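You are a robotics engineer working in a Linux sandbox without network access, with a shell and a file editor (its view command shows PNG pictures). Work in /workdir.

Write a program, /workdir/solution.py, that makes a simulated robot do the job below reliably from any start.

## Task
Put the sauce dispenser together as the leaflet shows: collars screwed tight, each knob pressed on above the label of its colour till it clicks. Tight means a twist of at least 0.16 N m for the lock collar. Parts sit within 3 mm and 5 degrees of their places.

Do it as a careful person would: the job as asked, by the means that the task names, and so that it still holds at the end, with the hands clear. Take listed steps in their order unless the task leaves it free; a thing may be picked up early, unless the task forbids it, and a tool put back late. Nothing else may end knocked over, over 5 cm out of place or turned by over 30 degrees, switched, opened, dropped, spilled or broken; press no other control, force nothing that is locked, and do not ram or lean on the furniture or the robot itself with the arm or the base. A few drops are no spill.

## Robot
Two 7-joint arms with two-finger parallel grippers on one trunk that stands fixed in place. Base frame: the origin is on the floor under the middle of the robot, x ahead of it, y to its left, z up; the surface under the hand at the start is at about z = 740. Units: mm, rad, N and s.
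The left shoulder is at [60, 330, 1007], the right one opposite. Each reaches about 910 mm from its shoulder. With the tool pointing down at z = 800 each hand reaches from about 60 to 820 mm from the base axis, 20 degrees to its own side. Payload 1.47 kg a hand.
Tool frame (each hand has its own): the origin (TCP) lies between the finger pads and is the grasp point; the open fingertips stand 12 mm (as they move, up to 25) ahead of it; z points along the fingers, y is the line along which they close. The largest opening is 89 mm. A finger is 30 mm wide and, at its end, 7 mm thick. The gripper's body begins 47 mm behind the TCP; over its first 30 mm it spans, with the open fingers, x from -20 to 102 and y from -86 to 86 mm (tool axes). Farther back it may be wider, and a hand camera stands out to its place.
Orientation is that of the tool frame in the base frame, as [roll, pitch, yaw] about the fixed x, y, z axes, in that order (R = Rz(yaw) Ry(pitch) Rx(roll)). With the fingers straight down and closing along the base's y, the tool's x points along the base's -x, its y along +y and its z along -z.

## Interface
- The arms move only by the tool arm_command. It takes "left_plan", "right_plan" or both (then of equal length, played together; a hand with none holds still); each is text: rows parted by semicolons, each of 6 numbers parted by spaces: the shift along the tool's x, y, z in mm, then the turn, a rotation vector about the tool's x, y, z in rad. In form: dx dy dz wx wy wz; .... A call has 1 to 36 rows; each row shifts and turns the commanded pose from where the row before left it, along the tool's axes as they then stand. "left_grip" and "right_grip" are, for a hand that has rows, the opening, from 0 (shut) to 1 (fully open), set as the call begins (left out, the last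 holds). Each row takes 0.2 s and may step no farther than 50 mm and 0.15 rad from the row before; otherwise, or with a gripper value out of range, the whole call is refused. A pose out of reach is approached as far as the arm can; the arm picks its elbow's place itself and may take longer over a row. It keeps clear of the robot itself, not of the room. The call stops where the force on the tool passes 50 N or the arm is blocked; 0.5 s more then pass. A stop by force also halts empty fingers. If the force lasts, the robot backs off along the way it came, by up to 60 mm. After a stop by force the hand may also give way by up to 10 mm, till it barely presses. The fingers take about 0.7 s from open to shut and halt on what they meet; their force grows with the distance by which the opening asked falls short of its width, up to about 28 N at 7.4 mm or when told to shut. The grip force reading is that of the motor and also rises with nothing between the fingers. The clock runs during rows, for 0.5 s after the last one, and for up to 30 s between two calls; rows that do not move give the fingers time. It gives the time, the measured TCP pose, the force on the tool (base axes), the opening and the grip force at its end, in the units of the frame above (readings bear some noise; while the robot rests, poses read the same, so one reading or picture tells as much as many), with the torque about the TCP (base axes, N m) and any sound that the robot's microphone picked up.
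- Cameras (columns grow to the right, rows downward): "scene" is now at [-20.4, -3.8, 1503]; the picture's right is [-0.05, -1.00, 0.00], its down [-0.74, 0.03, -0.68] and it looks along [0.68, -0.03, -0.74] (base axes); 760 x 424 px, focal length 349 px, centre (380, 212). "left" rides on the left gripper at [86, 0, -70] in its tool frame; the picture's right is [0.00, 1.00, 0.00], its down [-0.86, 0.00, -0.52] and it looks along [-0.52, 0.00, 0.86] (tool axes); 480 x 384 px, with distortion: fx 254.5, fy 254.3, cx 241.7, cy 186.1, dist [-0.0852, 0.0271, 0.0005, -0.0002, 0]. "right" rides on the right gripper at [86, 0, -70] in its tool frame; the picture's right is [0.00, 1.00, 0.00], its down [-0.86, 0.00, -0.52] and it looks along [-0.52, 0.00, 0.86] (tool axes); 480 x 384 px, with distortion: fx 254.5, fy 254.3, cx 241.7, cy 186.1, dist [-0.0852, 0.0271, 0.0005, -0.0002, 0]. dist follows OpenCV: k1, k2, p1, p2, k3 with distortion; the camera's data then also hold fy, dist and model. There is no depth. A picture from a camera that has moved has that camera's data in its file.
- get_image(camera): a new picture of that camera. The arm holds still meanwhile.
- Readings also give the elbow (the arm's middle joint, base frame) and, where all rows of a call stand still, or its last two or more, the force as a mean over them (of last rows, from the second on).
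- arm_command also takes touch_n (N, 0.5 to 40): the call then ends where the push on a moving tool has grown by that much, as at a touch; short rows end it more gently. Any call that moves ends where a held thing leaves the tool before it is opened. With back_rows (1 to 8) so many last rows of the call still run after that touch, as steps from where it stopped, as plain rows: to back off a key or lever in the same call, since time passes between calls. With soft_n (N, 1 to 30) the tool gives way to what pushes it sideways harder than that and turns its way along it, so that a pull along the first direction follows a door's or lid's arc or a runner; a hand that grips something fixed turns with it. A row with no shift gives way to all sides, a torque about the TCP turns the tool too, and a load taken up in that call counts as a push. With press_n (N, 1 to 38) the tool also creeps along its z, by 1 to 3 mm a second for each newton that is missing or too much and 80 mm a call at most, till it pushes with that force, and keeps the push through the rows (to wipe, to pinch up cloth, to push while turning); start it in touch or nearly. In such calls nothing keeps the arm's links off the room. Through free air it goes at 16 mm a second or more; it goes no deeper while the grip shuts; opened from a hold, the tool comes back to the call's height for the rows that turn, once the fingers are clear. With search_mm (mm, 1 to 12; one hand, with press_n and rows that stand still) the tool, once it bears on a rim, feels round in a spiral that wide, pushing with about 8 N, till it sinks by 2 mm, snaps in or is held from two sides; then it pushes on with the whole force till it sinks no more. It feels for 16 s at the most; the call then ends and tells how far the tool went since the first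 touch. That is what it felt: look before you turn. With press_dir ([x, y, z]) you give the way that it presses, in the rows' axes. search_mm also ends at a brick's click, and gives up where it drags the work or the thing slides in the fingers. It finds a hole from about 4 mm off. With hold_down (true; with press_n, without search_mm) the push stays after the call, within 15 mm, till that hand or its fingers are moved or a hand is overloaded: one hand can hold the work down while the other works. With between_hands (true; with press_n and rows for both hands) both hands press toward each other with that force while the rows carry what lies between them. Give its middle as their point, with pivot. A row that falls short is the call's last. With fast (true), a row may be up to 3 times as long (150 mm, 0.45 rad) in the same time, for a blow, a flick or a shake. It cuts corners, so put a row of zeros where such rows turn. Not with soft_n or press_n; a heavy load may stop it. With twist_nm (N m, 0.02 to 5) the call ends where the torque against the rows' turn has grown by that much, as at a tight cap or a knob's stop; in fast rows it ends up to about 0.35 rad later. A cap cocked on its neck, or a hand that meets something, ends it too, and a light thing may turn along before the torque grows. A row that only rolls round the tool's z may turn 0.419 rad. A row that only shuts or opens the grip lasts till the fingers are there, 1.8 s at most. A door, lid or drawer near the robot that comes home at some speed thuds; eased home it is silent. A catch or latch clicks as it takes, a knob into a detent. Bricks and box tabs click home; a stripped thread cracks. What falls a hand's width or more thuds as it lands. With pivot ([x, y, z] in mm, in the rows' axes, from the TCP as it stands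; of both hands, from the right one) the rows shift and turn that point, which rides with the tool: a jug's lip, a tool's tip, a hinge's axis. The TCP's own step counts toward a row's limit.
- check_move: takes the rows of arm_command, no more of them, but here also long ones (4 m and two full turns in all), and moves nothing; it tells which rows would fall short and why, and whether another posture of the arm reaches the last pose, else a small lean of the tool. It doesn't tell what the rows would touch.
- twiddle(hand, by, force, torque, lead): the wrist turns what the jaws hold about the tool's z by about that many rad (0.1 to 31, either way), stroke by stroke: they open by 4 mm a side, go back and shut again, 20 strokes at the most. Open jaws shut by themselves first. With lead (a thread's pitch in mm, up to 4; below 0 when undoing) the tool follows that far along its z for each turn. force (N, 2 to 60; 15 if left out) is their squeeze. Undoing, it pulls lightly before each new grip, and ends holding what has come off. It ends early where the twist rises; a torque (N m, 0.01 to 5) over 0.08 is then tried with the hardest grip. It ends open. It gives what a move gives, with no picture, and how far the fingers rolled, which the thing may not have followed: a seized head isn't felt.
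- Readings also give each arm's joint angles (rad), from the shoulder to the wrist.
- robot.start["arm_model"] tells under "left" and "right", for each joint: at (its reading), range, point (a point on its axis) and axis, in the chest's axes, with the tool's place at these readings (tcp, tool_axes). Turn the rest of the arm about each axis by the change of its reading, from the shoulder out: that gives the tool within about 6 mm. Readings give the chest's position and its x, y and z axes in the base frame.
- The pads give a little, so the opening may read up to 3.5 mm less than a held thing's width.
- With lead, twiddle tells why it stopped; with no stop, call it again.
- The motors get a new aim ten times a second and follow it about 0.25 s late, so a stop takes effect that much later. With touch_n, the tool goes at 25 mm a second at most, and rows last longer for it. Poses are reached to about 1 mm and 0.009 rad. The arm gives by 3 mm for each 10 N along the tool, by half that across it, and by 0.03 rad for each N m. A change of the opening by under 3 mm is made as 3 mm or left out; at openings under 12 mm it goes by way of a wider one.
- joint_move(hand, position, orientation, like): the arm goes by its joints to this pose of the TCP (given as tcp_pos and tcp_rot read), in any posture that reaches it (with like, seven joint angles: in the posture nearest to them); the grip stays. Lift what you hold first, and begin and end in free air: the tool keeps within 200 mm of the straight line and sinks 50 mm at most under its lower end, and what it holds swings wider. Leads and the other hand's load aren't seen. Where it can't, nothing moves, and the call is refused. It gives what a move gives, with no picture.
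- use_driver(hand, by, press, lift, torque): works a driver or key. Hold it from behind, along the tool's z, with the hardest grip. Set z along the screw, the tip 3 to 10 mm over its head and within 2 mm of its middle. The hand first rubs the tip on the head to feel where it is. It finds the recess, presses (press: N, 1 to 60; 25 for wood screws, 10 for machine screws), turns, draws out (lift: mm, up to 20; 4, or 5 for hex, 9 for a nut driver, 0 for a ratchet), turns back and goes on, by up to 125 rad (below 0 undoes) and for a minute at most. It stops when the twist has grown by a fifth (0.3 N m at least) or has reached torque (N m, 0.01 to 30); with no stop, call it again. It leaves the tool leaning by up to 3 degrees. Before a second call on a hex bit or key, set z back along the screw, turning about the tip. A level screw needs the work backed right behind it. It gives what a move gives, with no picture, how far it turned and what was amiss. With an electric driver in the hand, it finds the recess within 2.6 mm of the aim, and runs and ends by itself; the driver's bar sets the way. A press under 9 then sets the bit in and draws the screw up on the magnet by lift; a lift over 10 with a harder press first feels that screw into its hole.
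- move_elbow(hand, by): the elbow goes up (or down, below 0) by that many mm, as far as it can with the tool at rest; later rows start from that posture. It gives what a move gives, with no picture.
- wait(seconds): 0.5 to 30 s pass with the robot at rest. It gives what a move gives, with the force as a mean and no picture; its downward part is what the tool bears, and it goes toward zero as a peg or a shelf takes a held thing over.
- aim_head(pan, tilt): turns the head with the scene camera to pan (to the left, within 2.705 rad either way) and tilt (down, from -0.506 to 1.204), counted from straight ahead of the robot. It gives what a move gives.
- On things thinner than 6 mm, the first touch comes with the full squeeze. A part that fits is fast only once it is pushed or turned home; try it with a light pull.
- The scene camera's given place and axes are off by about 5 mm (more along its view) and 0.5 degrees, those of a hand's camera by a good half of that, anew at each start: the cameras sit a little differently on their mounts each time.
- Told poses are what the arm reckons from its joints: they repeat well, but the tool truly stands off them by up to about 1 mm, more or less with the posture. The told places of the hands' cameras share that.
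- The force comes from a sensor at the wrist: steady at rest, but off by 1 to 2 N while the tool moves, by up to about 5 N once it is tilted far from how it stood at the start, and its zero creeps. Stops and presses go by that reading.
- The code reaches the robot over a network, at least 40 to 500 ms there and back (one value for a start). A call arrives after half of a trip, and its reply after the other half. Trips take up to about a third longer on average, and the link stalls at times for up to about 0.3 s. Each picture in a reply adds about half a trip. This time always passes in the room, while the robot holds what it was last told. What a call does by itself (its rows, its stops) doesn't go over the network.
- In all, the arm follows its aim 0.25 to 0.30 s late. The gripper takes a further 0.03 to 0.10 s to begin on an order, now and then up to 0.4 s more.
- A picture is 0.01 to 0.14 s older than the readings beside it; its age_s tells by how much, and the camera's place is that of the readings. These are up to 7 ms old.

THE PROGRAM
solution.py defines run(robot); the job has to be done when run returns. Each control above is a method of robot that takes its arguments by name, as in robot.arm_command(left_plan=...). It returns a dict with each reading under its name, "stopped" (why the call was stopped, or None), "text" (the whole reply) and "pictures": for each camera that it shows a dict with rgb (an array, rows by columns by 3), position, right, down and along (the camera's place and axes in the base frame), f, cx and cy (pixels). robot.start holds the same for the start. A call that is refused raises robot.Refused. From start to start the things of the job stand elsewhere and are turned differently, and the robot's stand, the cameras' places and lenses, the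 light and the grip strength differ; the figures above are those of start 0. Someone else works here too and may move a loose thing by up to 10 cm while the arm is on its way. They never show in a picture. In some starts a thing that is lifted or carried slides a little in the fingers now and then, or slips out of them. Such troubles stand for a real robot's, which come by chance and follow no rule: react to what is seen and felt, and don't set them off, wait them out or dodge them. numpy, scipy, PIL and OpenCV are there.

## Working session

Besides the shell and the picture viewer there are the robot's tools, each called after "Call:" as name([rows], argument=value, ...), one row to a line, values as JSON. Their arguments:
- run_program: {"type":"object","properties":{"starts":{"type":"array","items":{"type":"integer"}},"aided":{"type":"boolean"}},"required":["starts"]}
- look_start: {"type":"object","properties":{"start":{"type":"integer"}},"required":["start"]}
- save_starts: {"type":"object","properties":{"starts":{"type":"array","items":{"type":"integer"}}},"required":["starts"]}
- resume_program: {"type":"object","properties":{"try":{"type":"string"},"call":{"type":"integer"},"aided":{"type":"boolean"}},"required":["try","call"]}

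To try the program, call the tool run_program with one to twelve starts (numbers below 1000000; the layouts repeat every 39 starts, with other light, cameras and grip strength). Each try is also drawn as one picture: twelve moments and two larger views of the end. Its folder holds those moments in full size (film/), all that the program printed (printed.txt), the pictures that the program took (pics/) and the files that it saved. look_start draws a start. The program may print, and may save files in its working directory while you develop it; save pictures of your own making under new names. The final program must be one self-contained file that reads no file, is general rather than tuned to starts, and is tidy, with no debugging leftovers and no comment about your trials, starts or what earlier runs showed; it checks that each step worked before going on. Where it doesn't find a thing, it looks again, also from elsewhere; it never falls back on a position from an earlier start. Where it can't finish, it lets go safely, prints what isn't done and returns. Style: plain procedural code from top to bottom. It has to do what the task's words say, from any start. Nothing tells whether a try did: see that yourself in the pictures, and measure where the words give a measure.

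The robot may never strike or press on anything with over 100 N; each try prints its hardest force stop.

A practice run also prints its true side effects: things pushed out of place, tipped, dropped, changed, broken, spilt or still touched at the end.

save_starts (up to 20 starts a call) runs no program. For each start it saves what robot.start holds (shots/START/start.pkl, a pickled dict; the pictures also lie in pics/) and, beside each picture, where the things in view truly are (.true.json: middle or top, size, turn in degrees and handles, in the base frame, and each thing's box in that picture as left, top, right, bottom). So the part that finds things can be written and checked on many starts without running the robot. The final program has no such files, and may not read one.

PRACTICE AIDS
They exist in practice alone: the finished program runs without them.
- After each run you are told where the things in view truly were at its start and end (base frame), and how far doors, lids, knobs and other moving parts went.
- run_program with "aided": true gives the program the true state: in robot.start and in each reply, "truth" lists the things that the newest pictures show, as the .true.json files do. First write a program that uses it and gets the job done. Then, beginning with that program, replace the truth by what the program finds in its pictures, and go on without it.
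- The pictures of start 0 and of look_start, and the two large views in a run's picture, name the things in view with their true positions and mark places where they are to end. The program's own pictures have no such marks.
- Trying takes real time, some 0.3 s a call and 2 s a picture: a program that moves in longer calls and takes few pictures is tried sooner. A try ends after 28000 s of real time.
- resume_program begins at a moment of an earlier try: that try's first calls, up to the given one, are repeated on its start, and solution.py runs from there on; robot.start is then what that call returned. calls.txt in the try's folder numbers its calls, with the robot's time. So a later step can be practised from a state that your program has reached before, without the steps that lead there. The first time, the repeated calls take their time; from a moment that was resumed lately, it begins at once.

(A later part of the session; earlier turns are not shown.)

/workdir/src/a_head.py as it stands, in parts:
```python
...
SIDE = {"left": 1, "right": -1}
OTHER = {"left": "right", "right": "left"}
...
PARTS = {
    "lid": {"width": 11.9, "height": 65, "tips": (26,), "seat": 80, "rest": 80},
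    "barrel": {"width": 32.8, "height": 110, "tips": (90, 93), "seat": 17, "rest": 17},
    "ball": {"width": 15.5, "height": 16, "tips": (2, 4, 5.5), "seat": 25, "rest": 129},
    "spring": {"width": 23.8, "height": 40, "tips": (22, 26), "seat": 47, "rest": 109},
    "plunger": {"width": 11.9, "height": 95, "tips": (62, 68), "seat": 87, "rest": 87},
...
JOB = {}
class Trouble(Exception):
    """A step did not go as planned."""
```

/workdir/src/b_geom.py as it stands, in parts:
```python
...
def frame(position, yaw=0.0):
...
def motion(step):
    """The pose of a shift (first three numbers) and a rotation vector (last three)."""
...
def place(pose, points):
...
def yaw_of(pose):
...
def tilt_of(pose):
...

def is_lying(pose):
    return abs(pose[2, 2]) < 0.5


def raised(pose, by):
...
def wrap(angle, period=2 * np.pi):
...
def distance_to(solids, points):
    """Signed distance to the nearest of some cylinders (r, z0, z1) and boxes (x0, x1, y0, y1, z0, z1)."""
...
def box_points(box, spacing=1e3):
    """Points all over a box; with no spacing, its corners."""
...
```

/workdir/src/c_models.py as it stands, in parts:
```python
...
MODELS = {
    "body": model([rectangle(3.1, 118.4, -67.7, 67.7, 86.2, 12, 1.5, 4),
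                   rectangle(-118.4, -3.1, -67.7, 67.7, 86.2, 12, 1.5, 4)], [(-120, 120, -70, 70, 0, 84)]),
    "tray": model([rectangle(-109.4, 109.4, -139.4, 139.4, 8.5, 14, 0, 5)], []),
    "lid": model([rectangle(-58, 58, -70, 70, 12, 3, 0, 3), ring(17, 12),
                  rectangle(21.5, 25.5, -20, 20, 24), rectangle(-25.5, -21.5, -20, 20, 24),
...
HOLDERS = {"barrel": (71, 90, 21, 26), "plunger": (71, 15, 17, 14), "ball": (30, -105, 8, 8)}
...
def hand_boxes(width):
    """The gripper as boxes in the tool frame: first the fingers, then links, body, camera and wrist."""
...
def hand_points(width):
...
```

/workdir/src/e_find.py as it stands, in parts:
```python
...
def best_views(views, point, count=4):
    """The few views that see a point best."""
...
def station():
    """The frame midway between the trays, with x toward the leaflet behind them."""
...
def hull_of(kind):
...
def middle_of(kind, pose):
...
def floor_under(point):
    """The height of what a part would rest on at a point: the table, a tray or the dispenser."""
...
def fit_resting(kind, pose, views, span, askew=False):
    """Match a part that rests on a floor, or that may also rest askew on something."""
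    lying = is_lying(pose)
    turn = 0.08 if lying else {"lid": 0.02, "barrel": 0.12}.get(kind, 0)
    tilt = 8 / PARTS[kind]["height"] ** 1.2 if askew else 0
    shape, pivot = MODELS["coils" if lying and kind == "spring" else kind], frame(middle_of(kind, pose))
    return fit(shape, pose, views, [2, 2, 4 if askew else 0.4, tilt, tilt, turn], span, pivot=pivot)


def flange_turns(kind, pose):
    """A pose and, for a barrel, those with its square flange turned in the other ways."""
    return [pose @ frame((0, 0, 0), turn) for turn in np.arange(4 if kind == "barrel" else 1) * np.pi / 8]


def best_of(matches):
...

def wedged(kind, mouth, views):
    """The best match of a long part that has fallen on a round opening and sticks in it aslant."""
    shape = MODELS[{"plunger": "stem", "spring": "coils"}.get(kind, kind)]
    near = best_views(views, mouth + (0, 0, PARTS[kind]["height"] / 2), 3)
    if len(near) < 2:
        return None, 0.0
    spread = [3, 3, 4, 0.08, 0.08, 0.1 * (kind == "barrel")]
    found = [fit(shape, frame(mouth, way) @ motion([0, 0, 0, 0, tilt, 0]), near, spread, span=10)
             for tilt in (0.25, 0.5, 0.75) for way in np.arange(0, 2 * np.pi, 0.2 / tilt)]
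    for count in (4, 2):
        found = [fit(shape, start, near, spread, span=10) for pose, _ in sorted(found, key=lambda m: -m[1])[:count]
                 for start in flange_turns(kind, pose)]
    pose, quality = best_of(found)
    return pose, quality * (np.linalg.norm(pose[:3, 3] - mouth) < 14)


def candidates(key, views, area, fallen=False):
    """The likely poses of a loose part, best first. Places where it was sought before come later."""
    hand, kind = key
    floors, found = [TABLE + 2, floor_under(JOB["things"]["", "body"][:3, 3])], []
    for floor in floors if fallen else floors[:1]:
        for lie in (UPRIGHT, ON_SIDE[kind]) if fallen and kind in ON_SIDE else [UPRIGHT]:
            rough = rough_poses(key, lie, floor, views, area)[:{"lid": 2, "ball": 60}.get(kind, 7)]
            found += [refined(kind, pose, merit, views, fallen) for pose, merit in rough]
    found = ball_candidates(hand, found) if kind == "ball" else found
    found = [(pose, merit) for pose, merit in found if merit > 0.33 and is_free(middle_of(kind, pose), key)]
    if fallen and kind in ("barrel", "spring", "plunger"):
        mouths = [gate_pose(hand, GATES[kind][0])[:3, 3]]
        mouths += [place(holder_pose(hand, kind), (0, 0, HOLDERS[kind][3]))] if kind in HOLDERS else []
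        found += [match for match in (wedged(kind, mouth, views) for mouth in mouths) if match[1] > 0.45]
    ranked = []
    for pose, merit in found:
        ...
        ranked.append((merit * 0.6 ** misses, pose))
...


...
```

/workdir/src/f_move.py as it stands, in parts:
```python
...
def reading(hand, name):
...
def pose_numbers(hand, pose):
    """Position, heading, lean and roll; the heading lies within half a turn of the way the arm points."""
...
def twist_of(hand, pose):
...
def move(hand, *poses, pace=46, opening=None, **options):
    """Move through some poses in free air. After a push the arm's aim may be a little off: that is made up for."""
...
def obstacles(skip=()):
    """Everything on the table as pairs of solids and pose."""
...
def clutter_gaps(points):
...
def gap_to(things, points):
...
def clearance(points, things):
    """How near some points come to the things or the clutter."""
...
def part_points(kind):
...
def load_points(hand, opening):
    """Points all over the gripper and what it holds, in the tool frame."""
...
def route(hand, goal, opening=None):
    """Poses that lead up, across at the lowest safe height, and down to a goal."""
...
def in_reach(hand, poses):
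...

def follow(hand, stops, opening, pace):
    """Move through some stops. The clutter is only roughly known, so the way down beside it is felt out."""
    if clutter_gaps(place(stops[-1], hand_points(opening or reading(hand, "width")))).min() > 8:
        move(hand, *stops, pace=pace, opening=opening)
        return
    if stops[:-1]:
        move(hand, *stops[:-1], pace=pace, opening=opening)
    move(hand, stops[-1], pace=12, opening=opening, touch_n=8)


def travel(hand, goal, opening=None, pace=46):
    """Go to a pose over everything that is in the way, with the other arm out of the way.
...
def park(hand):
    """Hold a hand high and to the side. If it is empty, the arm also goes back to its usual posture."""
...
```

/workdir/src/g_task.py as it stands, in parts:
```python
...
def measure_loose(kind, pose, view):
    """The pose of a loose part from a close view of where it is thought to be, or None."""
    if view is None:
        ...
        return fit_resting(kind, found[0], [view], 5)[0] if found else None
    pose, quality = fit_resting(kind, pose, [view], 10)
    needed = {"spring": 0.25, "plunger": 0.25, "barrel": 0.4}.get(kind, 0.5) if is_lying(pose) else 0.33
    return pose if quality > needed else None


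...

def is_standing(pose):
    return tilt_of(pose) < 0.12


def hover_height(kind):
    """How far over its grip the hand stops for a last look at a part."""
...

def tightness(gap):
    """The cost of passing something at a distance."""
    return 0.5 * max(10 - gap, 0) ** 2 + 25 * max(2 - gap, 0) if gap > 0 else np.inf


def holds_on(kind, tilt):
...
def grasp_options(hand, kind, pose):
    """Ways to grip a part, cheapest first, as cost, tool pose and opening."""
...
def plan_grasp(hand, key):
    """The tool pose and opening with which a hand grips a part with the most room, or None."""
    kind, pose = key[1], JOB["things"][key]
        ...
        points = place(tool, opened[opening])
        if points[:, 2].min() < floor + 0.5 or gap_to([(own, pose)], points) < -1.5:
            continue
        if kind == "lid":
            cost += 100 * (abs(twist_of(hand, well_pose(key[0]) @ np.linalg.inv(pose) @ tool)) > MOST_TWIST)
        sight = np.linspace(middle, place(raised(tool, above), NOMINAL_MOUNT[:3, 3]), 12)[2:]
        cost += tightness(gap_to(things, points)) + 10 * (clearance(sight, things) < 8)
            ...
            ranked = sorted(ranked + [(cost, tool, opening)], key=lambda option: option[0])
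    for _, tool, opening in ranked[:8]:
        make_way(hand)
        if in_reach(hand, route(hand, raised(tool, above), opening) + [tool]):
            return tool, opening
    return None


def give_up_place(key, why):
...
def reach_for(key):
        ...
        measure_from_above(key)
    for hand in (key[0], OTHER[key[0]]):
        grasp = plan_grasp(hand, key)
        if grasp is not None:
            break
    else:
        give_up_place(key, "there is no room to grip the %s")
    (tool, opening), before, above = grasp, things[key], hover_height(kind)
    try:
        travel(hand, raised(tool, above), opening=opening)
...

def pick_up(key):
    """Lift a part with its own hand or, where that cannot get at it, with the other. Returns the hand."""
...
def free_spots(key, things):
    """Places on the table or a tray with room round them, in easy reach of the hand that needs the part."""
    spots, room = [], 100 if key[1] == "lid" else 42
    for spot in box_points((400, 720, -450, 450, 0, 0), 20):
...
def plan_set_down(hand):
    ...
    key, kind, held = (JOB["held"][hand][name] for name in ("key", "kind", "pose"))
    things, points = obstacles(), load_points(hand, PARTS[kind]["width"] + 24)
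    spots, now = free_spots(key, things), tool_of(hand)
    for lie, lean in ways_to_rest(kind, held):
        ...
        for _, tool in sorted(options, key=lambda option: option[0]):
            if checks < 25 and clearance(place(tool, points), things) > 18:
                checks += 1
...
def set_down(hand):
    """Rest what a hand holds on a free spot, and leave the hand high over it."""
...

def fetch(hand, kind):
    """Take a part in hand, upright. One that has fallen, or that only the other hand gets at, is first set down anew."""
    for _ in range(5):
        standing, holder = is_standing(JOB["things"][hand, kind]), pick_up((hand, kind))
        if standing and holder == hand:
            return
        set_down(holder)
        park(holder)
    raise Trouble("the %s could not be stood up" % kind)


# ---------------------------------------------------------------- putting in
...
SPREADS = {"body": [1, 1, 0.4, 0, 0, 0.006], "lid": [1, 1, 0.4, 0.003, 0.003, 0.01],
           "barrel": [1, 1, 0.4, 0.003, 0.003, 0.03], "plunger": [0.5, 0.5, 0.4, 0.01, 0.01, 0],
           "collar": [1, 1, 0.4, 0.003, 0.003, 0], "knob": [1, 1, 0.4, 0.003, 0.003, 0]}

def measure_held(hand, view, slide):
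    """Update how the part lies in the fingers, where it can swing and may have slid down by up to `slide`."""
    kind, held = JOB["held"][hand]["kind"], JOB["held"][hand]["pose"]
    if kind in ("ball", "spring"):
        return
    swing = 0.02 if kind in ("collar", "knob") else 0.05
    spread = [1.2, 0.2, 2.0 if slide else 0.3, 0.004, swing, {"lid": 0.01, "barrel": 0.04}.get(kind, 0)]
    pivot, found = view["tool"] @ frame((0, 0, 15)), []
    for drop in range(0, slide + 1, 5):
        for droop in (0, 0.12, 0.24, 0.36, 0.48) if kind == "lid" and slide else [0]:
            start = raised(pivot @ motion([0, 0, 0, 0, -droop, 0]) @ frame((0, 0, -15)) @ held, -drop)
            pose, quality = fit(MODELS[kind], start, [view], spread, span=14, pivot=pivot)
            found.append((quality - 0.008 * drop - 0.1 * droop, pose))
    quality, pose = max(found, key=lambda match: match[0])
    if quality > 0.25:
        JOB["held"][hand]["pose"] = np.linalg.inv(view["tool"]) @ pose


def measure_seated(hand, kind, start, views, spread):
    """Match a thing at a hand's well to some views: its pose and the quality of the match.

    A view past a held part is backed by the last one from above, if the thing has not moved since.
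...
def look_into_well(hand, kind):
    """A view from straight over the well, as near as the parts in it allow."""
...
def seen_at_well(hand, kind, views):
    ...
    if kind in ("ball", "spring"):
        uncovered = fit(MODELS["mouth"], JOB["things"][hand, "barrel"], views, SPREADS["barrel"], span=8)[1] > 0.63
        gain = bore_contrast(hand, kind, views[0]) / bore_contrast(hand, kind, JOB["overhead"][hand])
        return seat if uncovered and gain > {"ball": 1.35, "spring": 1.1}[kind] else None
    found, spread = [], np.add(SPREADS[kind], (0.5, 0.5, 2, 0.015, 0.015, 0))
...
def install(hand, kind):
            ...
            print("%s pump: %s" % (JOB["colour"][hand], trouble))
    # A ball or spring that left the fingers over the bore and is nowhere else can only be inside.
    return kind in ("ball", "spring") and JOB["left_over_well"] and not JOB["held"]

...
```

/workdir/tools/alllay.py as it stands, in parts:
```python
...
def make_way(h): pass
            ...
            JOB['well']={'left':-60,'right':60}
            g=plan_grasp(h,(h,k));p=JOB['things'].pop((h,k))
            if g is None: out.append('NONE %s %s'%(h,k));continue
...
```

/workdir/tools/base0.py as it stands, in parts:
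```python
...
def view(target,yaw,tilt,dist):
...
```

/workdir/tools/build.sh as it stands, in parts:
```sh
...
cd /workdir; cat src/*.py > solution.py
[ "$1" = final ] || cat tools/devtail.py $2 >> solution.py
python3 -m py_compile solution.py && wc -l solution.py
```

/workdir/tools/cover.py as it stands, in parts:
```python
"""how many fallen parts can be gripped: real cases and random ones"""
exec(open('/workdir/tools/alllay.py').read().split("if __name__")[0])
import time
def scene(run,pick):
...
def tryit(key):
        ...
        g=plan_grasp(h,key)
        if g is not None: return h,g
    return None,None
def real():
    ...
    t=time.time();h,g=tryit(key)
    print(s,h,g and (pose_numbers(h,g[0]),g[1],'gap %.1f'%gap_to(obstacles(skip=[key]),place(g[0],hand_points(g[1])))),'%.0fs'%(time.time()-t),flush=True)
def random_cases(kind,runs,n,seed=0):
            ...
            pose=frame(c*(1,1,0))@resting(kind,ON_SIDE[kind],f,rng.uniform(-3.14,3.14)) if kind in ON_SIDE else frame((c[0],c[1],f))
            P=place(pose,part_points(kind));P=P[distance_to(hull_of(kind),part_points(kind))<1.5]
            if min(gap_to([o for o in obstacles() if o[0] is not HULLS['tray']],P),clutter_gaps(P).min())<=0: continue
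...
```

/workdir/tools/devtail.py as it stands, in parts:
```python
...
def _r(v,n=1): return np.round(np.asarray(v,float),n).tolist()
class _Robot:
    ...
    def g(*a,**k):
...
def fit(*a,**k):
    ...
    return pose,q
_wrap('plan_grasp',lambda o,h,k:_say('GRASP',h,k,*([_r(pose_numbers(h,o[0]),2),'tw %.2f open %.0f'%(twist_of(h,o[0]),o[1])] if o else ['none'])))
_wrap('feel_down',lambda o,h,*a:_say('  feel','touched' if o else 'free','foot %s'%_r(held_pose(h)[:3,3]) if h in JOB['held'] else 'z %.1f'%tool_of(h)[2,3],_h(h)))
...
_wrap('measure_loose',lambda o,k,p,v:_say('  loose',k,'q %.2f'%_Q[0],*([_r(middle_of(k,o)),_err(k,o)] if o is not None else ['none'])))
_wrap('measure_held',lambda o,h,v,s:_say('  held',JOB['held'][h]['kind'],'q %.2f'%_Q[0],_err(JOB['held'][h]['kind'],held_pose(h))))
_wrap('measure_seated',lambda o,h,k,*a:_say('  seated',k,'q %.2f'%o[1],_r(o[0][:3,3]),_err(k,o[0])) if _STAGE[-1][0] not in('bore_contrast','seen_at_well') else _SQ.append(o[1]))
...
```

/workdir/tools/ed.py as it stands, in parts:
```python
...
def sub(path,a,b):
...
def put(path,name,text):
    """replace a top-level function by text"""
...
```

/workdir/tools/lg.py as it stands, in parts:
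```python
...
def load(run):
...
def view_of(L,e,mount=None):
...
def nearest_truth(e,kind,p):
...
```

```bash
cd /workdir; cat > /tmp/e.py <<'E'
exec(open('tools/ed.py').read())
put(G,'is_standing','')
sub(B,'''def is_lying(pose):''','''def is_standing(pose):
    return tilt_of(pose) < 0.12


def is_lying(pose):''')
put(G,'measure_held','''
def measure_held(hand, view, slide):
    """Update how the part lies in the fingers, where it can swing and may have slid down by up to `slide`."""
    kind, held = JOB["held"][hand]["kind"], JOB["held"][hand]["pose"]
    if kind in ("ball", "spring"):
        return
    short = kind in ("collar", "knob")
    spread = [1.2, 0.2, 2.0 if slide else 0.3, 0.004, 0.02 if short else 0.05,
              {"lid": 0.01, "barrel": 0.04}.get(kind, 0)]
    pivot, found = view["tool"] @ frame((0, 0, 15)), []
    for swing in [0] if short else 0.12 * np.array([0, -1, 1, -2, 2, -3, 3, -4, 4]):
        for drop in range(0, slide + 1, 5):
            start = raised(pivot @ motion([0, 0, 0, 0, swing, 0]) @ frame((0, 0, -15)) @ held, -drop)
            pose, quality = fit(MODELS[kind], start, [view], spread, span=14, pivot=pivot)
            found.append((pose, quality - 0.008 * drop - 0.12 * abs(swing)))
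        if best_of(found)[1] > 0.55:
            break
    pose, quality = best_of(found)
    if quality > 0.25:
        JOB["held"][hand]["pose"] = np.linalg.inv(view["tool"]) @ pose
''')
sub(E,'''    shape, pivot = MODELS["coils" if lying and kind == "spring" else kind], frame(middle_of(kind, pose))
    return fit(shape, pose, views, [2, 2, 4 if askew else 0.4, tilt, tilt, turn], span, pivot=pivot)''',
'''    shape = MODELS["coils" if kind == "spring" and tilt_of(pose) > 0.4 else kind]
    return fit(shape, pose, views, [2, 2, 4 if askew else 0.4, tilt, tilt, turn], span,
               pivot=frame(middle_of(kind, pose)))''')
sub(E,'''def wedged(kind''','''def mouth_is_open(hand, views):
    """Whether the whole mouth of the barrel in a hand's well shows, with nothing lying on it."""
    return fit(MODELS["mouth"], JOB["things"][hand, "barrel"], views, [1, 1, 0.4, 0.003, 0.003, 0], span=8)[1] > 0.63


def wedged(kind''')
sub(E,'''        found += [match for match in (wedged(kind, mouth, views) for mouth in mouths) if match[1] > 0.45]''',
'''        least = 0.33 if kind == "spring" and not mouth_is_open(hand, best_views(views, mouths[0], 1)) else 0.45
        found += [match for match in (wedged(kind, mouth, views) for mouth in mouths) if match[1] > least]''')
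sub(G,'''        uncovered = fit(MODELS["mouth"], JOB["things"][hand, "barrel"], views, SPREADS["barrel"], span=8)[1] > 0.63
''','')
sub(G,'''return seat if uncovered and gain >''','''return seat if mouth_is_open(hand, views) and gain >''')
sub(G,'''    # A ball or spring that left the fingers over the bore and is nowhere else can only be inside.
    return kind in ("ball", "spring") and JOB["left_over_well"] and not JOB["held"]''',
'''    hidden = kind in ("ball", "spring") and JOB["left_over_well"] and not JOB["held"] and key not in JOB["things"]
    if hidden and mouth_is_open(hand, [look_into_well(hand, kind)]):
        print("The %s left the fingers over its barrel and shows nowhere else: it is taken to be inside." % kind)
        return True
    return False''')
sub(G,'''    needed = {"spring": 0.25, "plunger": 0.25, "barrel": 0.4}.get(kind, 0.5) if is_lying(pose) else 0.33
''','''    needed = {"spring": 0.25, "plunger": 0.25, "barrel": 0.4}.get(kind, 0.5) if is_lying(pose) else 0.31
''')
put(G,'tightness','''
def tightness(gap):
    """The cost of passing something at a distance. The models are a little large, so a graze is not ruled out."""
    return 0.5 * max(10 - gap, 0) ** 2 + 25 * max(2 - gap, 0) if gap > -3 else np.inf
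''')
sub(G,'''    """The tool pose and opening with which a hand grips a part with the most room, or None."""''',
'''    """The grip with the most room that a hand can get on a part, as cost, tool pose and opening; or None."""''')
sub(G,'''    for _, tool, opening in ranked[:8]:
        make_way(hand)
        if in_reach(hand, route(hand, raised(tool, above), opening) + [tool]):
            return tool, opening''','''    for cost, tool, opening in ranked[:8]:
        make_way(hand)
        if in_reach(hand, route(hand, raised(tool, above), opening) + [tool]):
            return cost, tool, opening''')
sub(G,'''    for hand in (key[0], OTHER[key[0]]):
        grasp = plan_grasp(hand, key)
        if grasp is not None:
            break
    else:
        give_up_place(key, "there is no room to grip the %s")
    (tool, opening), before, above = grasp, things[key], hover_height(kind)
''','''    hand, grasp = key[0], plan_grasp(key[0], key)
    if grasp is None or grasp[0] > 220:
        other = plan_grasp(OTHER[hand], key)
        if other is not None and (grasp is None or other[0] + 60 < grasp[0]):
            hand, grasp = OTHER[hand], other
    if grasp is None:
        give_up_place(key, "there is no room to grip the %s")
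    (_, tool, opening), before, above = grasp, things[key], hover_height(kind)
''')
sub(G,'''    spots, room = [], 100 if key[1] == "lid" else 42''','''    spots, room = [], 64 if key[1] == "lid" else 42''')
sub(G,'''    things, points = obstacles(), load_points(hand, PARTS[kind]["width"] + 24)
''','''    things, gripper, part = obstacles(), hand_points(PARTS[kind]["width"] + 24), place(held, part_points(kind))
''')
sub(G,'''            if checks < 25 and clearance(place(tool, points), things) > 18:''',
'''            if checks < 25 and clearance(place(tool, part), things) > 5 and clearance(place(tool, gripper), things) > 18:''')
put(G,'fetch','''
def fetch(hand, kind):
    """Take a part in hand with a grip that can put it in. Any other grip first sets it down anew."""
    for _ in range(5):
        tilt, holder = tilt_of(JOB["things"][hand, kind]), pick_up((hand, kind))
        if holder == hand and tilt < (0.12 if kind == "spring" else 1):
            return
        set_down(holder)
        park(holder)
    raise Trouble("the %s could not be stood up" % kind)
''')
put(F,'follow','''
def follow(hand, stops, opening, pace):
    """Move through some stops. A way down that ends close beside something is felt out."""
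    points = place(stops[-1], hand_points(opening or reading(hand, "width")))
    if clutter_gaps(points).min() > 8 and gap_to(obstacles(), points) > 3:
        move(hand, *stops, pace=pace, opening=opening)
        return
    if stops[:-1]:
        move(hand, *stops[:-1], pace=pace, opening=opening)
    move(hand, stops[-1], pace=12, opening=opening, touch_n=8)
''')
sub('tools/devtail.py','''[_r(pose_numbers(h,o[0]),2),'tw %.2f open %.0f'%(twist_of(h,o[0]),o[1])]''','''[_r(pose_numbers(h,o[1]),2),'tw %.2f open %.0f cost %.0f'%(twist_of(h,o[1]),o[2],o[0])]''')
sub('tools/cover.py','if g is not None: return h,g','if g is not None: return h,g[1:]+g[:1]')
sub('tools/cover.py',"g[1],'gap","g[1],g[2],'gap")
sub('tools/cover.py',"P=place(pose,part_points(kind));P=P[distance_to(hull_of(kind),part_points(kind))<1.5]","Q=box_points((-24,24,-24,24,0,110),3);P=place(pose,Q[distance_to(hull_of(kind),Q)<0.3])")
sub('tools/alllay.py',"g=plan_grasp(h,(h,k));","g=plan_grasp(h,(h,k));g=g and g[1:];")
E
python3 /tmp/e.py
(python3 tools/cover.py real; python3 tools/cover.py spring ) > /tmp/c1.txt 2>&1 &
timeout 570 python3 tools/cover.py plunger ball > /tmp/c2.txt 2>&1; cat /tmp/c1.txt /tmp/c2.txt
```

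```text
64 left (array([740.5 ,  53.85, 779.2 ,  -2.2 ,   0.35,   0.43]), 49.8, np.float64(221.93794571869302), 'gap -1.6') 6s
65 left (array([664.52,  28.28, 786.99,  -2.63,  -0.34,   0.44]), 41.8, np.float64(210.0528757289382), 'gap -0.6') 14s
68 left (array([796.02, 147.62, 782.71,  -1.72,   0.36,   0.27]), 49.8, np.float64(91.13783167723582), 'gap 22.0') 2s
66 None None 5s
  none 025_start18 ('left', 'spring') [815.49  -2.09 752.  ] body gap 137 dist 825
  none 026_start69 ('left', 'spring') [598.83 130.67 756.  ] body gap 20 dist 575
spring 34 36 68s
  none 025_start3 ('left', 'plunger') [602.01  36.42 749.71] body gap 28 dist 616
  none 026_start60 ('left', 'plunger') [638.48 -23.06 749.71] body gap 10 dist 678
  none 025_start24 ('left', 'plunger') [726.79 108.22 749.71] body gap 1 dist 703
plunger 31 34 90s
ball 36 36 90s
```

```bash
cd /workdir; cat > /tmp/e.py <<'E'
exec(open('tools/ed.py').read())
sub(G,'''25 * max(2 - gap, 0) if gap > -3''','''25 * max(2 - gap, 0) + 100 * (gap < 0) if gap > -3''')
E
python3 /tmp/e.py; cat > /tmp/a.py <<'E'
import sys;sys.argv=['x'];exec(open('tools/cover.py').read().split("if __name__=='__main__':\n    if")[0])
import collections
for s,key in ((66,('left','plunger')),):
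    scene('026_start%d'%s,lambda E:[e for e in E if e['stage'] and e['stage'][-1][0]=='measure_from_above'][-1])
    kind=key[1];pose=JOB['things'][key];print(s,middle_of(kind,pose),pose[:3,2],'station',station()[:3,3],'body',JOB['things']['','body'][:3,3],yaw_of(JOB['things']['','body']))
    names=[k for k in JOB['things'] if k!=key]+[(h,k+' holder') for h in SIDE for k in HOLDERS]+['leaflet']
    th=obstacles(skip=[key])
    for hand in SIDE:
        RR=[];O=grasp_options(hand,kind,pose);c=collections.Counter()
        for cost,tool,op in O:
            if op!=PARTS[kind]['width']+9: continue
            P=place(tool,np.vstack([hand_points(op),hand_points(PARTS[kind]['width'])]))
            if P[:,2].min()<floor_under(middle_of(kind,pose))+.5: c['floor']+=1;continue
            if gap_to([(MODELS[kind]['solids'],pose)],P)<-1.5: c['own']+=1;continue
            g=[gap_to([t],P) for t in th];i=np.argmin(g);RR.append((round(g[i],1),names[i],pose_numbers(hand,tool),round(sorted(g)[1],1),names[np.argsort(g)[1]]))
        RR.sort(key=lambda r:-r[0]);print(hand,len(O),c)
        for r in RR[:6]: print('   ',r)
L,E=load('026_start64')
print({t['name']:(t['centre'],t['size'],t.get('yaw'),t.get('tilt')) for e in E[:12] for t in e['reply']['truth'] if KIND.get(t['name']) is None})
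E
python3 /tmp/a.py
```

```text
66 [610.23 160.98 749.57] [-1.   -0.   -0.09] station [670.73  19.38 740.  ] body [628.23  21.74 738.28] -1.509821998501167
left 10228 Counter({'floor': 4756, 'own': 45})
    (np.float64(-6.4), ('', 'body'), array([623.82, 169.48, 770.89,  -0.03,   0.01,  -0.4 ]), np.float64(-3.7), ('left', 'lid'))
    (np.float64(-6.4), ('', 'body'), array([617.82, 169.68, 770.85,  -0.03,   0.01,  -0.4 ]), np.float64(-3.7), ('left', 'lid'))
    (np.float64(-6.5), ('', 'body'), array([612.82, 169.84, 770.82,  -0.03,   0.01,  -0.4 ]), np.float64(-3.6), ('left', 'lid'))
    (np.float64(-11.6), ('', 'body'), array([565.33, 160.93, 766.67,   0.  ,   1.1 ,  -0.  ]), np.float64(-2.3), ('left', 'tray'))
    (np.float64(-12.8), ('', 'body'), array([568.44, 160.94, 768.62,   0.  ,   0.95,  -0.  ]), np.float64(-2.3), ('left', 'tray'))
    (np.float64(-13.2), ('', 'body'), array([571.81, 160.94, 770.08,   0.  ,   0.8 ,  -0.  ]), np.float64(-2.3), ('left', 'tray'))
right 8656 Counter({'floor': 4157, 'own': 26})
    (np.float64(-11.6), ('', 'body'), array([565.33, 160.93, 766.67,   0.  ,   1.1 ,  -0.  ]), np.float64(-2.3), ('left', 'tray'))
    (np.float64(-12.8), ('', 'body'), array([568.44, 160.94, 768.62,   0.  ,   0.95,  -0.  ]), np.float64(-2.3), ('left', 'tray'))
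    (np.float64(-13.2), ('', 'body'), array([571.81, 160.94, 770.08,   0.  ,   0.8 ,  -0.  ]), np.float64(-2.3), ('left', 'tray'))
    (np.float64(-13.4), ('', 'body'), array([581.27, 160.95, 768.05,   0.  ,   1.1 ,  -0.  ]), np.float64(-2.3), ('left', 'tray'))
    (np.float64(-13.5), ('', 'body'), array([583.06, 160.95, 767.14,   0.  ,   1.1 ,  -0.  ]), np.float64(-2.3), ('left', 'tray'))
    (np.float64(-13.6), ('', 'body'), array([575.36, 160.94, 771.02,   0.  ,   0.65,  -0.  ]), np.float64(-2.4), ('left', 'lid'))Traceback (most recent call last):
  File "/tmp/a.py", line 19, in <module>
    print({t['name']:(t['centre'],t['size'],t.get('yaw'),t.get('tilt')) for e in E[:12] for t in e['reply']['truth'] if KIND.get(t['name']) is None})
                                  ~^^^^^^^^
KeyError: 'size'
```

```bash
cd /workdir; sed -i "s/lambda E:\[e for e in E if e\['stage'\] and e\['stage'\]\[-1\]\[0\]=='measure_from_above'\]\[-1\])/lambda E:[e for e in E if e['stage'] and e['stage'][-1][0]=='measure_from_above' and e['n']<=484][-1])/" tools/cover.py; python3 tools/cover.py real; grep -h "loose plunger" runs/02[456]*/log.txt | awk '$0 ~ /tilt 9/ || /none/' | cut -c1-130 | head -50
```

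```text
64 left (array([740.5 ,  53.85, 779.2 ,  -2.2 ,   0.35,   0.43]), 49.8, np.float64(321.937945718693), 'gap -1.6') 6s
65 left (array([641.81,  20.28, 787.96,   0.35,  -0.01,  -0.41]), 41.8, np.float64(221.361355624381), 'gap 1.0') 14s
68 left (array([796.02, 147.62, 782.71,  -1.72,   0.36,   0.27]), 49.8, np.float64(91.13783167723582), 'gap 22.0') 2s
66 left (array([654.35, 183.94, 777.86,   1.64,  -0.65,  -0.  ]), 20.9, np.float64(69.54425502357638), 'gap 4.7') 2s
 719.0 #473   loose plunger q 0.44 [537.1, -215.9, 754.0] err [0.1, 0.1, 0.0] yaw 0.0 tilt 94.9/95
 723.1 #476   loose plunger q 0.43 [536.8, -216.2, 754.0] err [-0.2, -0.2, -0.0] yaw 0.0 tilt 94.9/95
 750.5 #494   loose plunger q 0.25 [612.3, -292.0, 753.7] err [-0.7, -3.0, -0.3] yaw 0.0 tilt 94.9/95
 633.1 #405   loose plunger q 0.27 [621.4, -291.0, 753.4] err [-3.6, -1.0, -0.6] yaw 0.0 tilt 94.9/95
 637.1 #408   loose plunger q 0.28 [621.5, -291.1, 753.4] err [-3.5, -1.1, -0.6] yaw 0.0 tilt 94.9/95
 526.5 #347   loose plunger q 0.32 none
 941.3 #534   loose plunger q 0.19 none
 943.8 #537   loose plunger q 0.21 none
 694.8 #453   loose plunger q 0.28 [610.4, 159.4, 749.7] err [-42.6, -31.6, -4.3] yaw 0.0 tilt 94.9/95
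 701.4 #456   loose plunger q 0.29 [610.6, 159.5, 749.7] err [-42.4, -31.5, -4.3] yaw 0.0 tilt 94.9/95
 748.1 #481   loose plunger q 0.38 [653.6, 194.1, 754.2] err [0.6, 3.1, 0.2] yaw 0.0 tilt 94.9/95
 753.5 #484   loose plunger q 0.41 [653.1, 193.7, 754.3] err [0.1, 2.7, 0.3] yaw 0.0 tilt 94.9/95
 798.2 #509   loose plunger q 0.31 [610.2, 159.4, 749.5] err [-42.8, -31.6, -4.5] yaw 0.0 tilt 94.9/95
 803.5 #512   loose plunger q 0.30 [609.9, 159.6, 749.6] err [-43.1, -31.4, -4.4] yaw 0.0 tilt 94.9/95
 866.2 #544   loose plunger q 0.40 [653.1, 194.4, 754.5] err [0.1, 3.4, 0.5] yaw 0.0 tilt 94.9/95
 871.8 #547   loose plunger q 0.40 [653.5, 194.3, 754.5] err [0.5, 3.3, 0.5] yaw 0.0 tilt 94.9/95
 917.2 #572   loose plunger q 0.27 [610.0, 159.2, 749.6] err [-43.0, -31.8, -4.4] yaw 0.0 tilt 94.9/95
 924.5 #575   loose plunger q 0.30 [609.6, 159.2, 749.7] err [-43.4, -31.8, -4.3] yaw 0.0 tilt 94.9/95
 971.6 #600   loose plunger q 0.34 [610.2, 161.0, 749.6] err [-42.8, -30.0, -4.4] yaw 0.0 tilt 94.9/95
 977.5 #603   loose plunger q 0.29 [609.9, 159.7, 749.7] err [-43.1, -31.3, -4.3] yaw 0.0 tilt 94.9/95
```

```bash
cd /workdir; awk '/DROP.*barrel/{f=1} f' runs/026_start66/log.txt | head -110 | cut -c1-150
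```

```text
 206.4 #125 DROP left barrel 1.02 [624.8, 80.5, 856.3]
 209.3 #127 TROUBLE in ('insert', 'left', 'barrel') the barrel slipped out of the fingers
 217.7 #132   seen barrel 1 q 0.70 [625.6, 80.0, 766.9] err [1.6, -0.4, -2.1] yaw 2.0 tilt 0.4/0
 221.5 #135   seen barrel 2 q 0.57 [624.3, 80.1, 769.4] err [0.3, -0.2, 0.4] yaw -13.5 tilt 0.3/0
 221.5 #135   check_seat left barrel False
 221.5 #136 GRASP left ('left', 'barrel') [624.27, 79.54, 883.88, -0.42, -0.0, 0.0] tw 0.00 open 50
 226.3 #139   loose barrel q 0.42 [624.2, 80.3, 824.0] err [0.2, 0.3, 0.0] yaw -22.0 tilt 0.3/0
 230.6 #141   feel free z 882.6 F [-0.4, -0.3, 0.3] T [0.05, -0.06, 0.01] w 50.0
 236.2 #146   held barrel q 0.42 err [-0.5, 0.2, 0.1] yaw -18.3 tilt 0.2/0
 236.2 #146   seated lid q 0.79 [624.8, 80.0, 820.6] err [0.8, 0.1, -1.0] yaw 0.5 tilt 0.2/0
 241.1 #148   feel free foot [625.2, 79.6, 825.8] F [-0.6, -0.2, -0.3] T [0.01, -0.05, 0.0] w 32.0
 243.9 #149   feel free foot [625.2, 80.0, 777.8] F [-0.5, -0.2, -0.2] T [0.02, -0.08, -0.01] w 32.0
 243.9 #150   held barrel q 0.40 err [0.3, -0.5, 0.3] yaw -15.8 tilt 1.0/0
 243.9 #150   seated lid q 0.79 [625.1, 80.0, 820.4] err [0.1, 0.1, -1.1] yaw 0.5 tilt 0.2/0
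 249.9 #154   feel touched foot [625.6, 79.7, 769.6] F [-0.4, -0.1, 0.9] T [0.0, -0.06, 0.0] w 32.0
 251.2 #156   held barrel q 0.39 err [-0.7, -0.4, 0.0] yaw -16.1 tilt 0.8/1
 251.2 #156   seated lid q 0.80 [624.9, 80.0, 820.5] err [-0.0, 0.1, -1.0] yaw 0.6 tilt 0.1/0
 255.4 #158   feel touched foot [625.2, 80.0, 769.3] F [-0.2, -0.2, 0.8] T [-0.02, -0.08, 0.0] w 32.0
 256.7 #160   held barrel q 0.40 err [-0.4, -0.3, 0.2] yaw -16.1 tilt 0.2/1
 256.7 #160   seated lid q 0.79 [625.1, 80.2, 820.6] err [0.2, 0.2, -0.8] yaw 0.6 tilt 0.2/0
 262.6 #164   feel touched foot [624.7, 79.9, 769.2] F [-0.2, -0.1, 0.7] T [-0.02, -0.07, 0.0] w 32.0
 263.9 #166   held barrel q 0.40 err [-0.9, 0.1, -0.0] yaw -15.8 tilt 0.1/1
 263.9 #166   seated lid q 0.79 [625.1, 80.1, 820.5] err [0.2, 0.1, -1.0] yaw 0.5 tilt 0.2/0
 270.1 #170   feel touched foot [624.5, 80.7, 769.2] F [-0.3, -0.2, 0.5] T [-0.01, -0.05, 0.0] w 32.0
 271.3 #172   held barrel q 0.41 err [-0.6, 0.9, 0.0] yaw -17.0 tilt 0.4/1
 271.3 #172   seated lid q 0.74 [624.9, 80.3, 820.6] err [-0.0, -0.8, -0.9] yaw -0.3 tilt 0.3/0
 278.4 #177   feel touched foot [623.8, 81.2, 769.0] F [-0.3, -0.2, 0.8] T [-0.01, -0.07, 0.0] w 32.0
 279.6 #179   held barrel q 0.40 err [-0.6, -0.1, 0.0] yaw -16.1 tilt 0.8/0
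 279.6 #179   seated lid q 0.74 [624.7, 80.3, 820.7] err [0.7, -0.8, -0.8] yaw -0.4 tilt 0.4/0
 286.5 #184   feel touched foot [627.3, 80.1, 769.6] F [-0.8, -0.1, 0.6] T [-0.01, -0.07, 0.0] w 31.6
 287.8 #186   held barrel q 0.37 err [-0.7, 0.2, 0.5] yaw -17.3 tilt 0.9/1
 287.8 #186   seated lid q 0.84 [626.5, 80.6, 820.7] err [0.6, -0.5, -0.9] yaw -0.3 tilt 0.3/0
 294.6 #191   feel touched foot [627.3, 81.0, 769.1] F [-3.8, 0.1, 0.9] T [-0.02, 0.1, 0.01] w 31.6
 295.8 #193   held barrel q 0.40 err [-0.4, 0.3, -0.2] yaw -15.1 tilt 1.5/2
 295.8 #193   seated lid q 0.61 [624.9, 80.2, 820.8] err [-1.2, -1.9, -0.7] yaw -0.4 tilt 0.5/0
 301.9 #197   feel touched foot [623.3, 80.7, 769.2] F [-0.2, -0.1, 0.8] T [0.02, -0.03, 0.0] w 31.6
 303.1 #199   held barrel q 0.43 err [-1.6, 0.9, -0.0] yaw -15.6 tilt 0.8/1
 303.1 #199   seated lid q 0.73 [624.8, 80.3, 820.7] err [-0.2, -0.9, -0.8] yaw 0.6 tilt 0.5/0
 310.1 #204   feel touched foot [626.7, 79.2, 768.8] F [-0.3, -0.2, 0.5] T [0.01, -0.06, 0.0] w 31.6
 311.4 #206   held barrel q 0.41 err [-1.3, 0.0, 0.5] yaw -14.4 tilt 0.5/0
 311.4 #206   seated lid q 0.84 [627.0, 79.1, 820.8] err [1.0, 0.0, -0.8] yaw -0.4 tilt 0.3/0
 318.2 #211   feel touched foot [626.7, 78.9, 769.0] F [-3.6, 0.2, 1.2] T [-0.01, 0.13, 0.02] w 31.6
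 319.4 #213   held barrel q 0.37 err [-0.1, -0.8, 0.7] yaw -12.7 tilt 0.5/1
 319.4 #213   seated lid q 0.62 [624.8, 79.8, 820.6] err [-1.1, -0.2, -0.9] yaw -0.7 tilt 0.2/0
 326.6 #218   feel touched foot [626.3, 80.5, 770.1] F [-0.1, -0.3, 0.6] T [0.03, -0.04, 0.0] w 31.6
 327.8 #220   held barrel q 0.39 err [-2.2, 0.5, -0.5] yaw -13.8 tilt 0.7/1
 327.8 #220   seated lid q 0.75 [626.9, 81.2, 821.2] err [0.8, -0.8, -0.4] yaw -0.3 tilt 0.2/0
 334.8 #225   feel touched foot [625.1, 82.6, 768.6] F [-0.3, -0.2, 0.7] T [-0.02, -0.04, 0.0] w 31.6
 336.1 #227   held barrel q 0.39 err [-2.1, -0.2, -1.1] yaw -13.9 tilt 0.2/1
 336.1 #227   seated lid q 0.57 [624.8, 80.1, 820.7] err [-1.2, -1.8, -0.8] yaw -0.5 tilt 0.2/0
 341.2 #230   feel touched foot [625.1, 81.4, 768.9] F [0.1, -0.2, 0.7] T [0.0, -0.02, 0.0] w 31.6
 342.4 #232   held barrel q 0.38 err [-2.5, 0.4, -0.5] yaw -14.6 tilt 0.2/1
 342.4 #232   seated lid q 0.83 [626.7, 82.1, 820.7] err [0.7, 0.2, -0.9] yaw -0.3 tilt 0.2/0
 349.7 #237   feel touched foot [626.1, 80.6, 769.6] F [-3.9, 1.5, 1.6] T [0.16, 0.18, 0.0] w 31.6
 350.9 #239   held barrel q 0.43 err [-2.7, 0.3, -1.4] yaw -10.2 tilt 5.1/4
 350.9 #239   seated lid q 0.63 [624.8, 80.3, 820.7] err [-1.2, -0.8, -0.9] yaw -0.3 tilt 0.3/0
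 350.9 #239 TROUBLE in ('pass_gate', 'left') the barrel does not go in
 350.9 #240 SETDOWN left [480.61, 92.02, 855.07, -0.52, 0.12, 0.0] (0.0, 0.0)
 361.7 #243   feel touched foot [483.3, 89.8, 738.8] F [-0.4, -0.1, 1.0] T [0.06, 0.01, -0.01] w 31.6
 369.9 #248 GRASP left ('left', 'barrel') [483.37, 90.56, 854.46, -0.69, -0.0, 0.0] tw -0.18 open 50
 374.2 #251   loose barrel q 0.64 [486.7, 90.4, 794.5] err [-0.3, 0.4, -0.5] yaw 0.3 tilt 0.0/0
 378.4 #253   feel free z 853.5 F [-0.3, -0.1, 0.1] T [0.02, -0.05, -0.01] w 49.6
 385.2 #258   held barrel q 0.50 err [-0.4, 0.7, -0.5] yaw -0.9 tilt 0.5/0
 385.2 #258   seated lid q 0.75 [627.4, 80.6, 820.7] err [1.3, -0.5, -0.9] yaw -0.1 tilt 0.3/0
 392.1 #262   feel touched foot [626.8, 81.3, 828.7] F [-0.3, -0.3, -0.3] T [0.06, -0.06, -0.01] w 32.6
 393.3 #264   held barrel q 0.73 err [-0.9, 1.1, 0.3] yaw -0.3 tilt 0.3/0
 393.3 #264   seated lid q 0.67 [624.9, 80.2, 820.7] err [-1.2, -0.8, -0.8] yaw -0.4 tilt 0.3/0
 400.5 #269   feel free foot [624.3, 80.0, 825.5] F [-0.5, -0.2, 0.0] T [0.04, -0.08, -0.01] w 32.6
 403.4 #270   feel free foot [624.7, 79.4, 777.2] F [-0.5, 0.3, -0.3] T [0.05, -0.06, -0.01] w 32.6
 403.4 #271   held barrel q 0.52 err [-0.4, 1.1, 0.4] yaw 0.5 tilt 0.6/1
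 403.4 #271   seated lid q 0.75 [625.2, 80.0, 820.4] err [0.3, -0.0, -1.1] yaw 0.4 tilt 0.2/0
 408.8 #274   feel free foot [625.3, 80.5, 761.6] F [-0.4, -0.2, -0.2] T [0.04, -0.07, 0.0] w 32.6
 411.2 #275   feel touched foot [625.8, 80.2, 757.0] F [-0.2, 0.0, 0.8] T [0.0, -0.1, -0.01] w 32.6
 417.3 #280   seen barrel 1 q 0.75 [628.0, 80.6, 756.1] err [1.8, 0.1, -0.9] yaw 1.6 tilt 0.6/0
 421.1 #283   seen barrel 2 q 0.69 [627.1, 79.8, 757.5] err [0.9, -0.3, 0.5] yaw 0.4 tilt 0.3/0
 421.1 #283   seated barrel q 0.77 [626.6, 79.5, 756.8] err [0.6, -0.4, -0.2] yaw 0.3 tilt 0.0/0
 421.1 #283   check_seat left barrel True
 421.1 #283 DONE left barrel
 421.1 #284 GRASP left ('left', 'ball') [511.77, 391.02, 766.95, -0.42, -0.0, 0.0] tw -0.55 open 32
 428.0 #287   loose ball q 0.50 [520.2, 386.9, 747.9] err [0.2, -0.1, -0.1] yaw 0.0 tilt 0.0/0
 432.2 #289   feel free z 766.0 F [-0.2, -0.4, 0.2] T [0.07, -0.04, -0.01] w 32.3
 440.2 #294   held ball q 0.50 err [0.7, -0.5, 0.3] yaw 0.0 tilt 0.3/1
 440.2 #294   seated barrel q 0.72 [626.5, 79.4, 757.5] err [0.5, -0.4, 0.5] yaw 0.4 tilt 0.1/0
 443.1 #296   feel free foot [626.7, 79.8, 869.0] F [-0.3, -0.2, 0.1] T [0.03, -0.05, -0.01] w 16.0
 443.1 #297 HEARD thud
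 449.5 #301   bore ball 0.724
 449.5 #301   bore ball 0.281
 449.5 #301   seated barrel q 0.77 [626.7, 80.2, 757.0] err [0.6, 0.3, 0.0] yaw 0.5 tilt 0.2/0
 449.5 #301   check_seat left ball True
 449.5 #301 DONE left ball
 454.9 #304 GRASP right ('right', 'ball') [564.0, -242.0, 770.95, -0.19, -0.0, 0.0] tw -0.36 open 24
 458.9 #307   loose ball q 0.36 [564.0, -242.0, 752.0] err [-0.0, -0.0, -0.0] yaw 0.0 tilt 0.0/0
 463.1 #309   feel free z 770.5 F [-0.2, 0.1, -0.2] T [-0.03, -0.04, 0.01] w 24.5
 470.5 #314   held ball q 0.36 err [-0.6, -0.2, -0.0] yaw 0.0 tilt 0.3/3
 470.5 #314   seated barrel q 0.72 [631.6, -36.5, 757.8] err [-0.3, 0.3, 0.8] yaw 0.8 tilt 0.3/0
 473.4 #316   feel free foot [631.5, -37.2, 868.7] F [0.0, 0.2, -0.2] T [-0.04, 0.01, 0.0] w 16.0
 473.4 #317 HEARD thud
 479.9 #321   bore ball 0.797
 479.9 #321   bore ball 0.379
 479.9 #321   seated barrel q 0.76 [631.4, -36.7, 756.9] err [-0.6, 0.1, -0.1] yaw 1.0 tilt 0.2/0
 479.9 #321   check_seat right ball True
 479.9 #321 DONE right ball
 483.6 #324   loose spring q 0.62 [604.4, -176.1, 763.8] err [0.4, -0.1, -0.2] yaw 0.0 tilt 0.0/0
 483.6 #325 GRASP right ('right', 'spring') [604.43, -176.07, 790.72, 0.64, -0.0, 0.0] tw 0.36 open 41
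 487.5 #328   loose spring q 0.57 [604.0, -175.7, 763.7] err [0.0, 0.3, -0.3] yaw 0.0 tilt 0.0/0
 491.6 #330   feel free z 790.1 F [0.1, 0.3, 0.3] T [-0.06, 0.0, 0.0] w 40.8
 496.1 #333 DROP right spring 0.06 [603.3, -176.3, 793.5]
 498.7 #335 TROUBLE in ('insert', 'right', 'spring') the spring slipped out of the fingers
 542.0 #360   loose spring q 0.60 [603.3, -175.9, 764.6] err [-0.7, 0.1, 0.6] yaw 0.0 tilt 0.0/0
 542.0 #360   inspect ('right', 'spring') [603.7, -176.7, 764.0] True
```

```bash
cd /workdir; cat > /tmp/e.py <<'E'
exec(open('tools/ed.py').read())
sub(G,'''            start = raised(pivot @ motion([0, 0, 0, 0, swing, 0]) @ frame((0, 0, -15)) @ held, -drop)
            pose, quality = fit(MODELS[kind], start, [view], spread, span=14, pivot=pivot)
            found.append((pose, quality - 0.008 * drop - 0.12 * abs(swing)))
        if best_of(found)[1] > 0.55:''','''            swung = raised(pivot @ motion([0, 0, 0, 0, swing, 0]) @ frame((0, 0, -15)) @ held, -drop)
            for turned, start in enumerate(flange_turns(kind, swung)):
                pose, quality = fit(MODELS[kind], start, [view], spread, span=14, pivot=pivot)
                found.append((pose, quality - 0.008 * drop - 0.12 * abs(swing) - 0.04 * bool(turned)))
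        if best_of(found)[1] > 0.48:''')
sub(E,'''np.arange(4 if kind == "barrel" else 1) * np.pi / 8]''','''np.arange(6 if kind == "barrel" else 1) * np.pi / 12]''')
sub(G,'''    pose, quality = fit_resting(kind, pose, [view], 10)
''','''    starts = [pose] if is_lying(pose) else flange_turns(kind, pose)
    pose, quality = best_of(fit_resting(kind, start, [view], 10) for start in starts)
''')
sub(G,'''        if points[:, 2].min() < floor + 0.5 or gap_to([(own, pose)], points) < -1.5:
            continue
''','''        if points[:, 2].min() < floor + 0.5 or gap_to([(own, pose)], points) < -1.5:
            continue
        if gap_to([(own, raised(pose, -drop)) for drop in (8, 16)], place(tool, hand_points(opening)[:288])) < 0:
            continue
''')
E
python3 /tmp/e.py; cat > /tmp/b.py <<'E'
exec(open('tools/lg.py').read())
print([len(box_points(b,7)) for b in hand_boxes(40)[:4]],[len(box_points(b,7)) for b in hand_boxes(80)[:4]])
import sys,time
for run in sorted(os.path.basename(d) for d in glob.glob('runs/02[456]_*'))[int(sys.argv[1])::2]:
    L,E=load(run);out=[]
    for e in E:
        if e['held'] and e['held']['kind'] in('barrel',) and e['stage'][-1][0] in('approach','pass_gate','insert') and len(out)<9:
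            k=e['held']['kind'];v=view_of(L,e);slide=10*(e['stage'][-1][0]=='approach')
            JOB['held']={'left':dict(e['held'])};t0=time.time();measure_held('left',v,slide);p=v['tool']@JOB['held']['left']['pose']
            t=nearest_truth(e,k,p[:3,3])
            out.append('%.0f'%np.degrees(wrap(yaw_of(p)-np.radians(t['yaw']),np.pi/2))+('(%.0fs)'%(time.time()-t0))*(time.time()-t0>2))
        elif e['stage'] and e['stage'][-1][0]=='pick_up' and e['stage'][0][2]=='barrel' and (e['stage'][0][1],'barrel') in e['things'] and is_standing(e['things'][e['stage'][0][1],'barrel']):
            p=measure_loose('barrel',e['things'][e['stage'][0][1],'barrel'],view_of(L,e))
            if p is not None: out.append('L%.0f'%np.degrees(wrap(yaw_of(p)-np.radians(nearest_truth(e,'barrel',p[:3,3])['yaw']),np.pi/2)))
    print(run,*out,flush=True)
E
python3 /tmp/b.py 0 > /tmp/c1.txt 2>&1 & timeout 560 python3 /tmp/b.py 1; wait; cat /tmp/c1.txt
```

```text
[96, 48, 96, 48] [96, 48, 96, 48]
024_start11 L-0 -1 0 -1 L0
024_start15 L0 L0 0 0
024_start24 L0 L0 0 1 L0
024_start7 L0 -0 -1 -0 0 L-0 L-1 0 1 L0 L-0 L-1 L-1
025_start11 L-0 L1 L0 -1 0 L0 L0 -0 1
025_start18 L0 0 0 L-0 0 1
025_start24 L0 0 1 L-0 L-0 0 0
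025_start4 L0 -1 0 0 L-0 -0 0
025_start7 L0 0 -0 L0 L-0 -1 1
026_start59 L-1 -0 -0 L-0 -0 1 -0
026_start61 L-0 L-0 1 0 L-0 -0 -1
026_start64 L0
026_start66 L-0 -0 1 L0 L1 -1 0 1 1 L0
026_start68 L1 1 0 L-0
026_start70 L-0 -0 -0 L-1 -0 -1 -2 -1 -1
[96, 48, 96, 48] [96, 48, 96, 48]
024_start1 L-0 -2 0 L0
024_start13 L0 -0 -0 L-0 0 -0 -0
024_start18 L0 0 -0 L-0 -0 1
024_start4 L0 1 -0 L0 -1 -0
025_start1 L-0 -2 -2 -0 L0 L-0 -0 0
025_start15 L0 L-0 -0 -0 L0 1 -0 -0
025_start2 L0 L-0 -0 1 L-0 -1 1
025_start3 L0 L-0 1 0 L-0 0 -1
025_start5 L-0 L0 -0 -0 L-0 -0 -1
026_start55
026_start60 L-0 0 -1 L-0 L0 -1 1
026_start62
026_start65 L0 -0 -0 L0
026_start67 L-0 0 -0 L0 -0 -1 -0
026_start69 L-0 0 0 L-0 -1 -0
```

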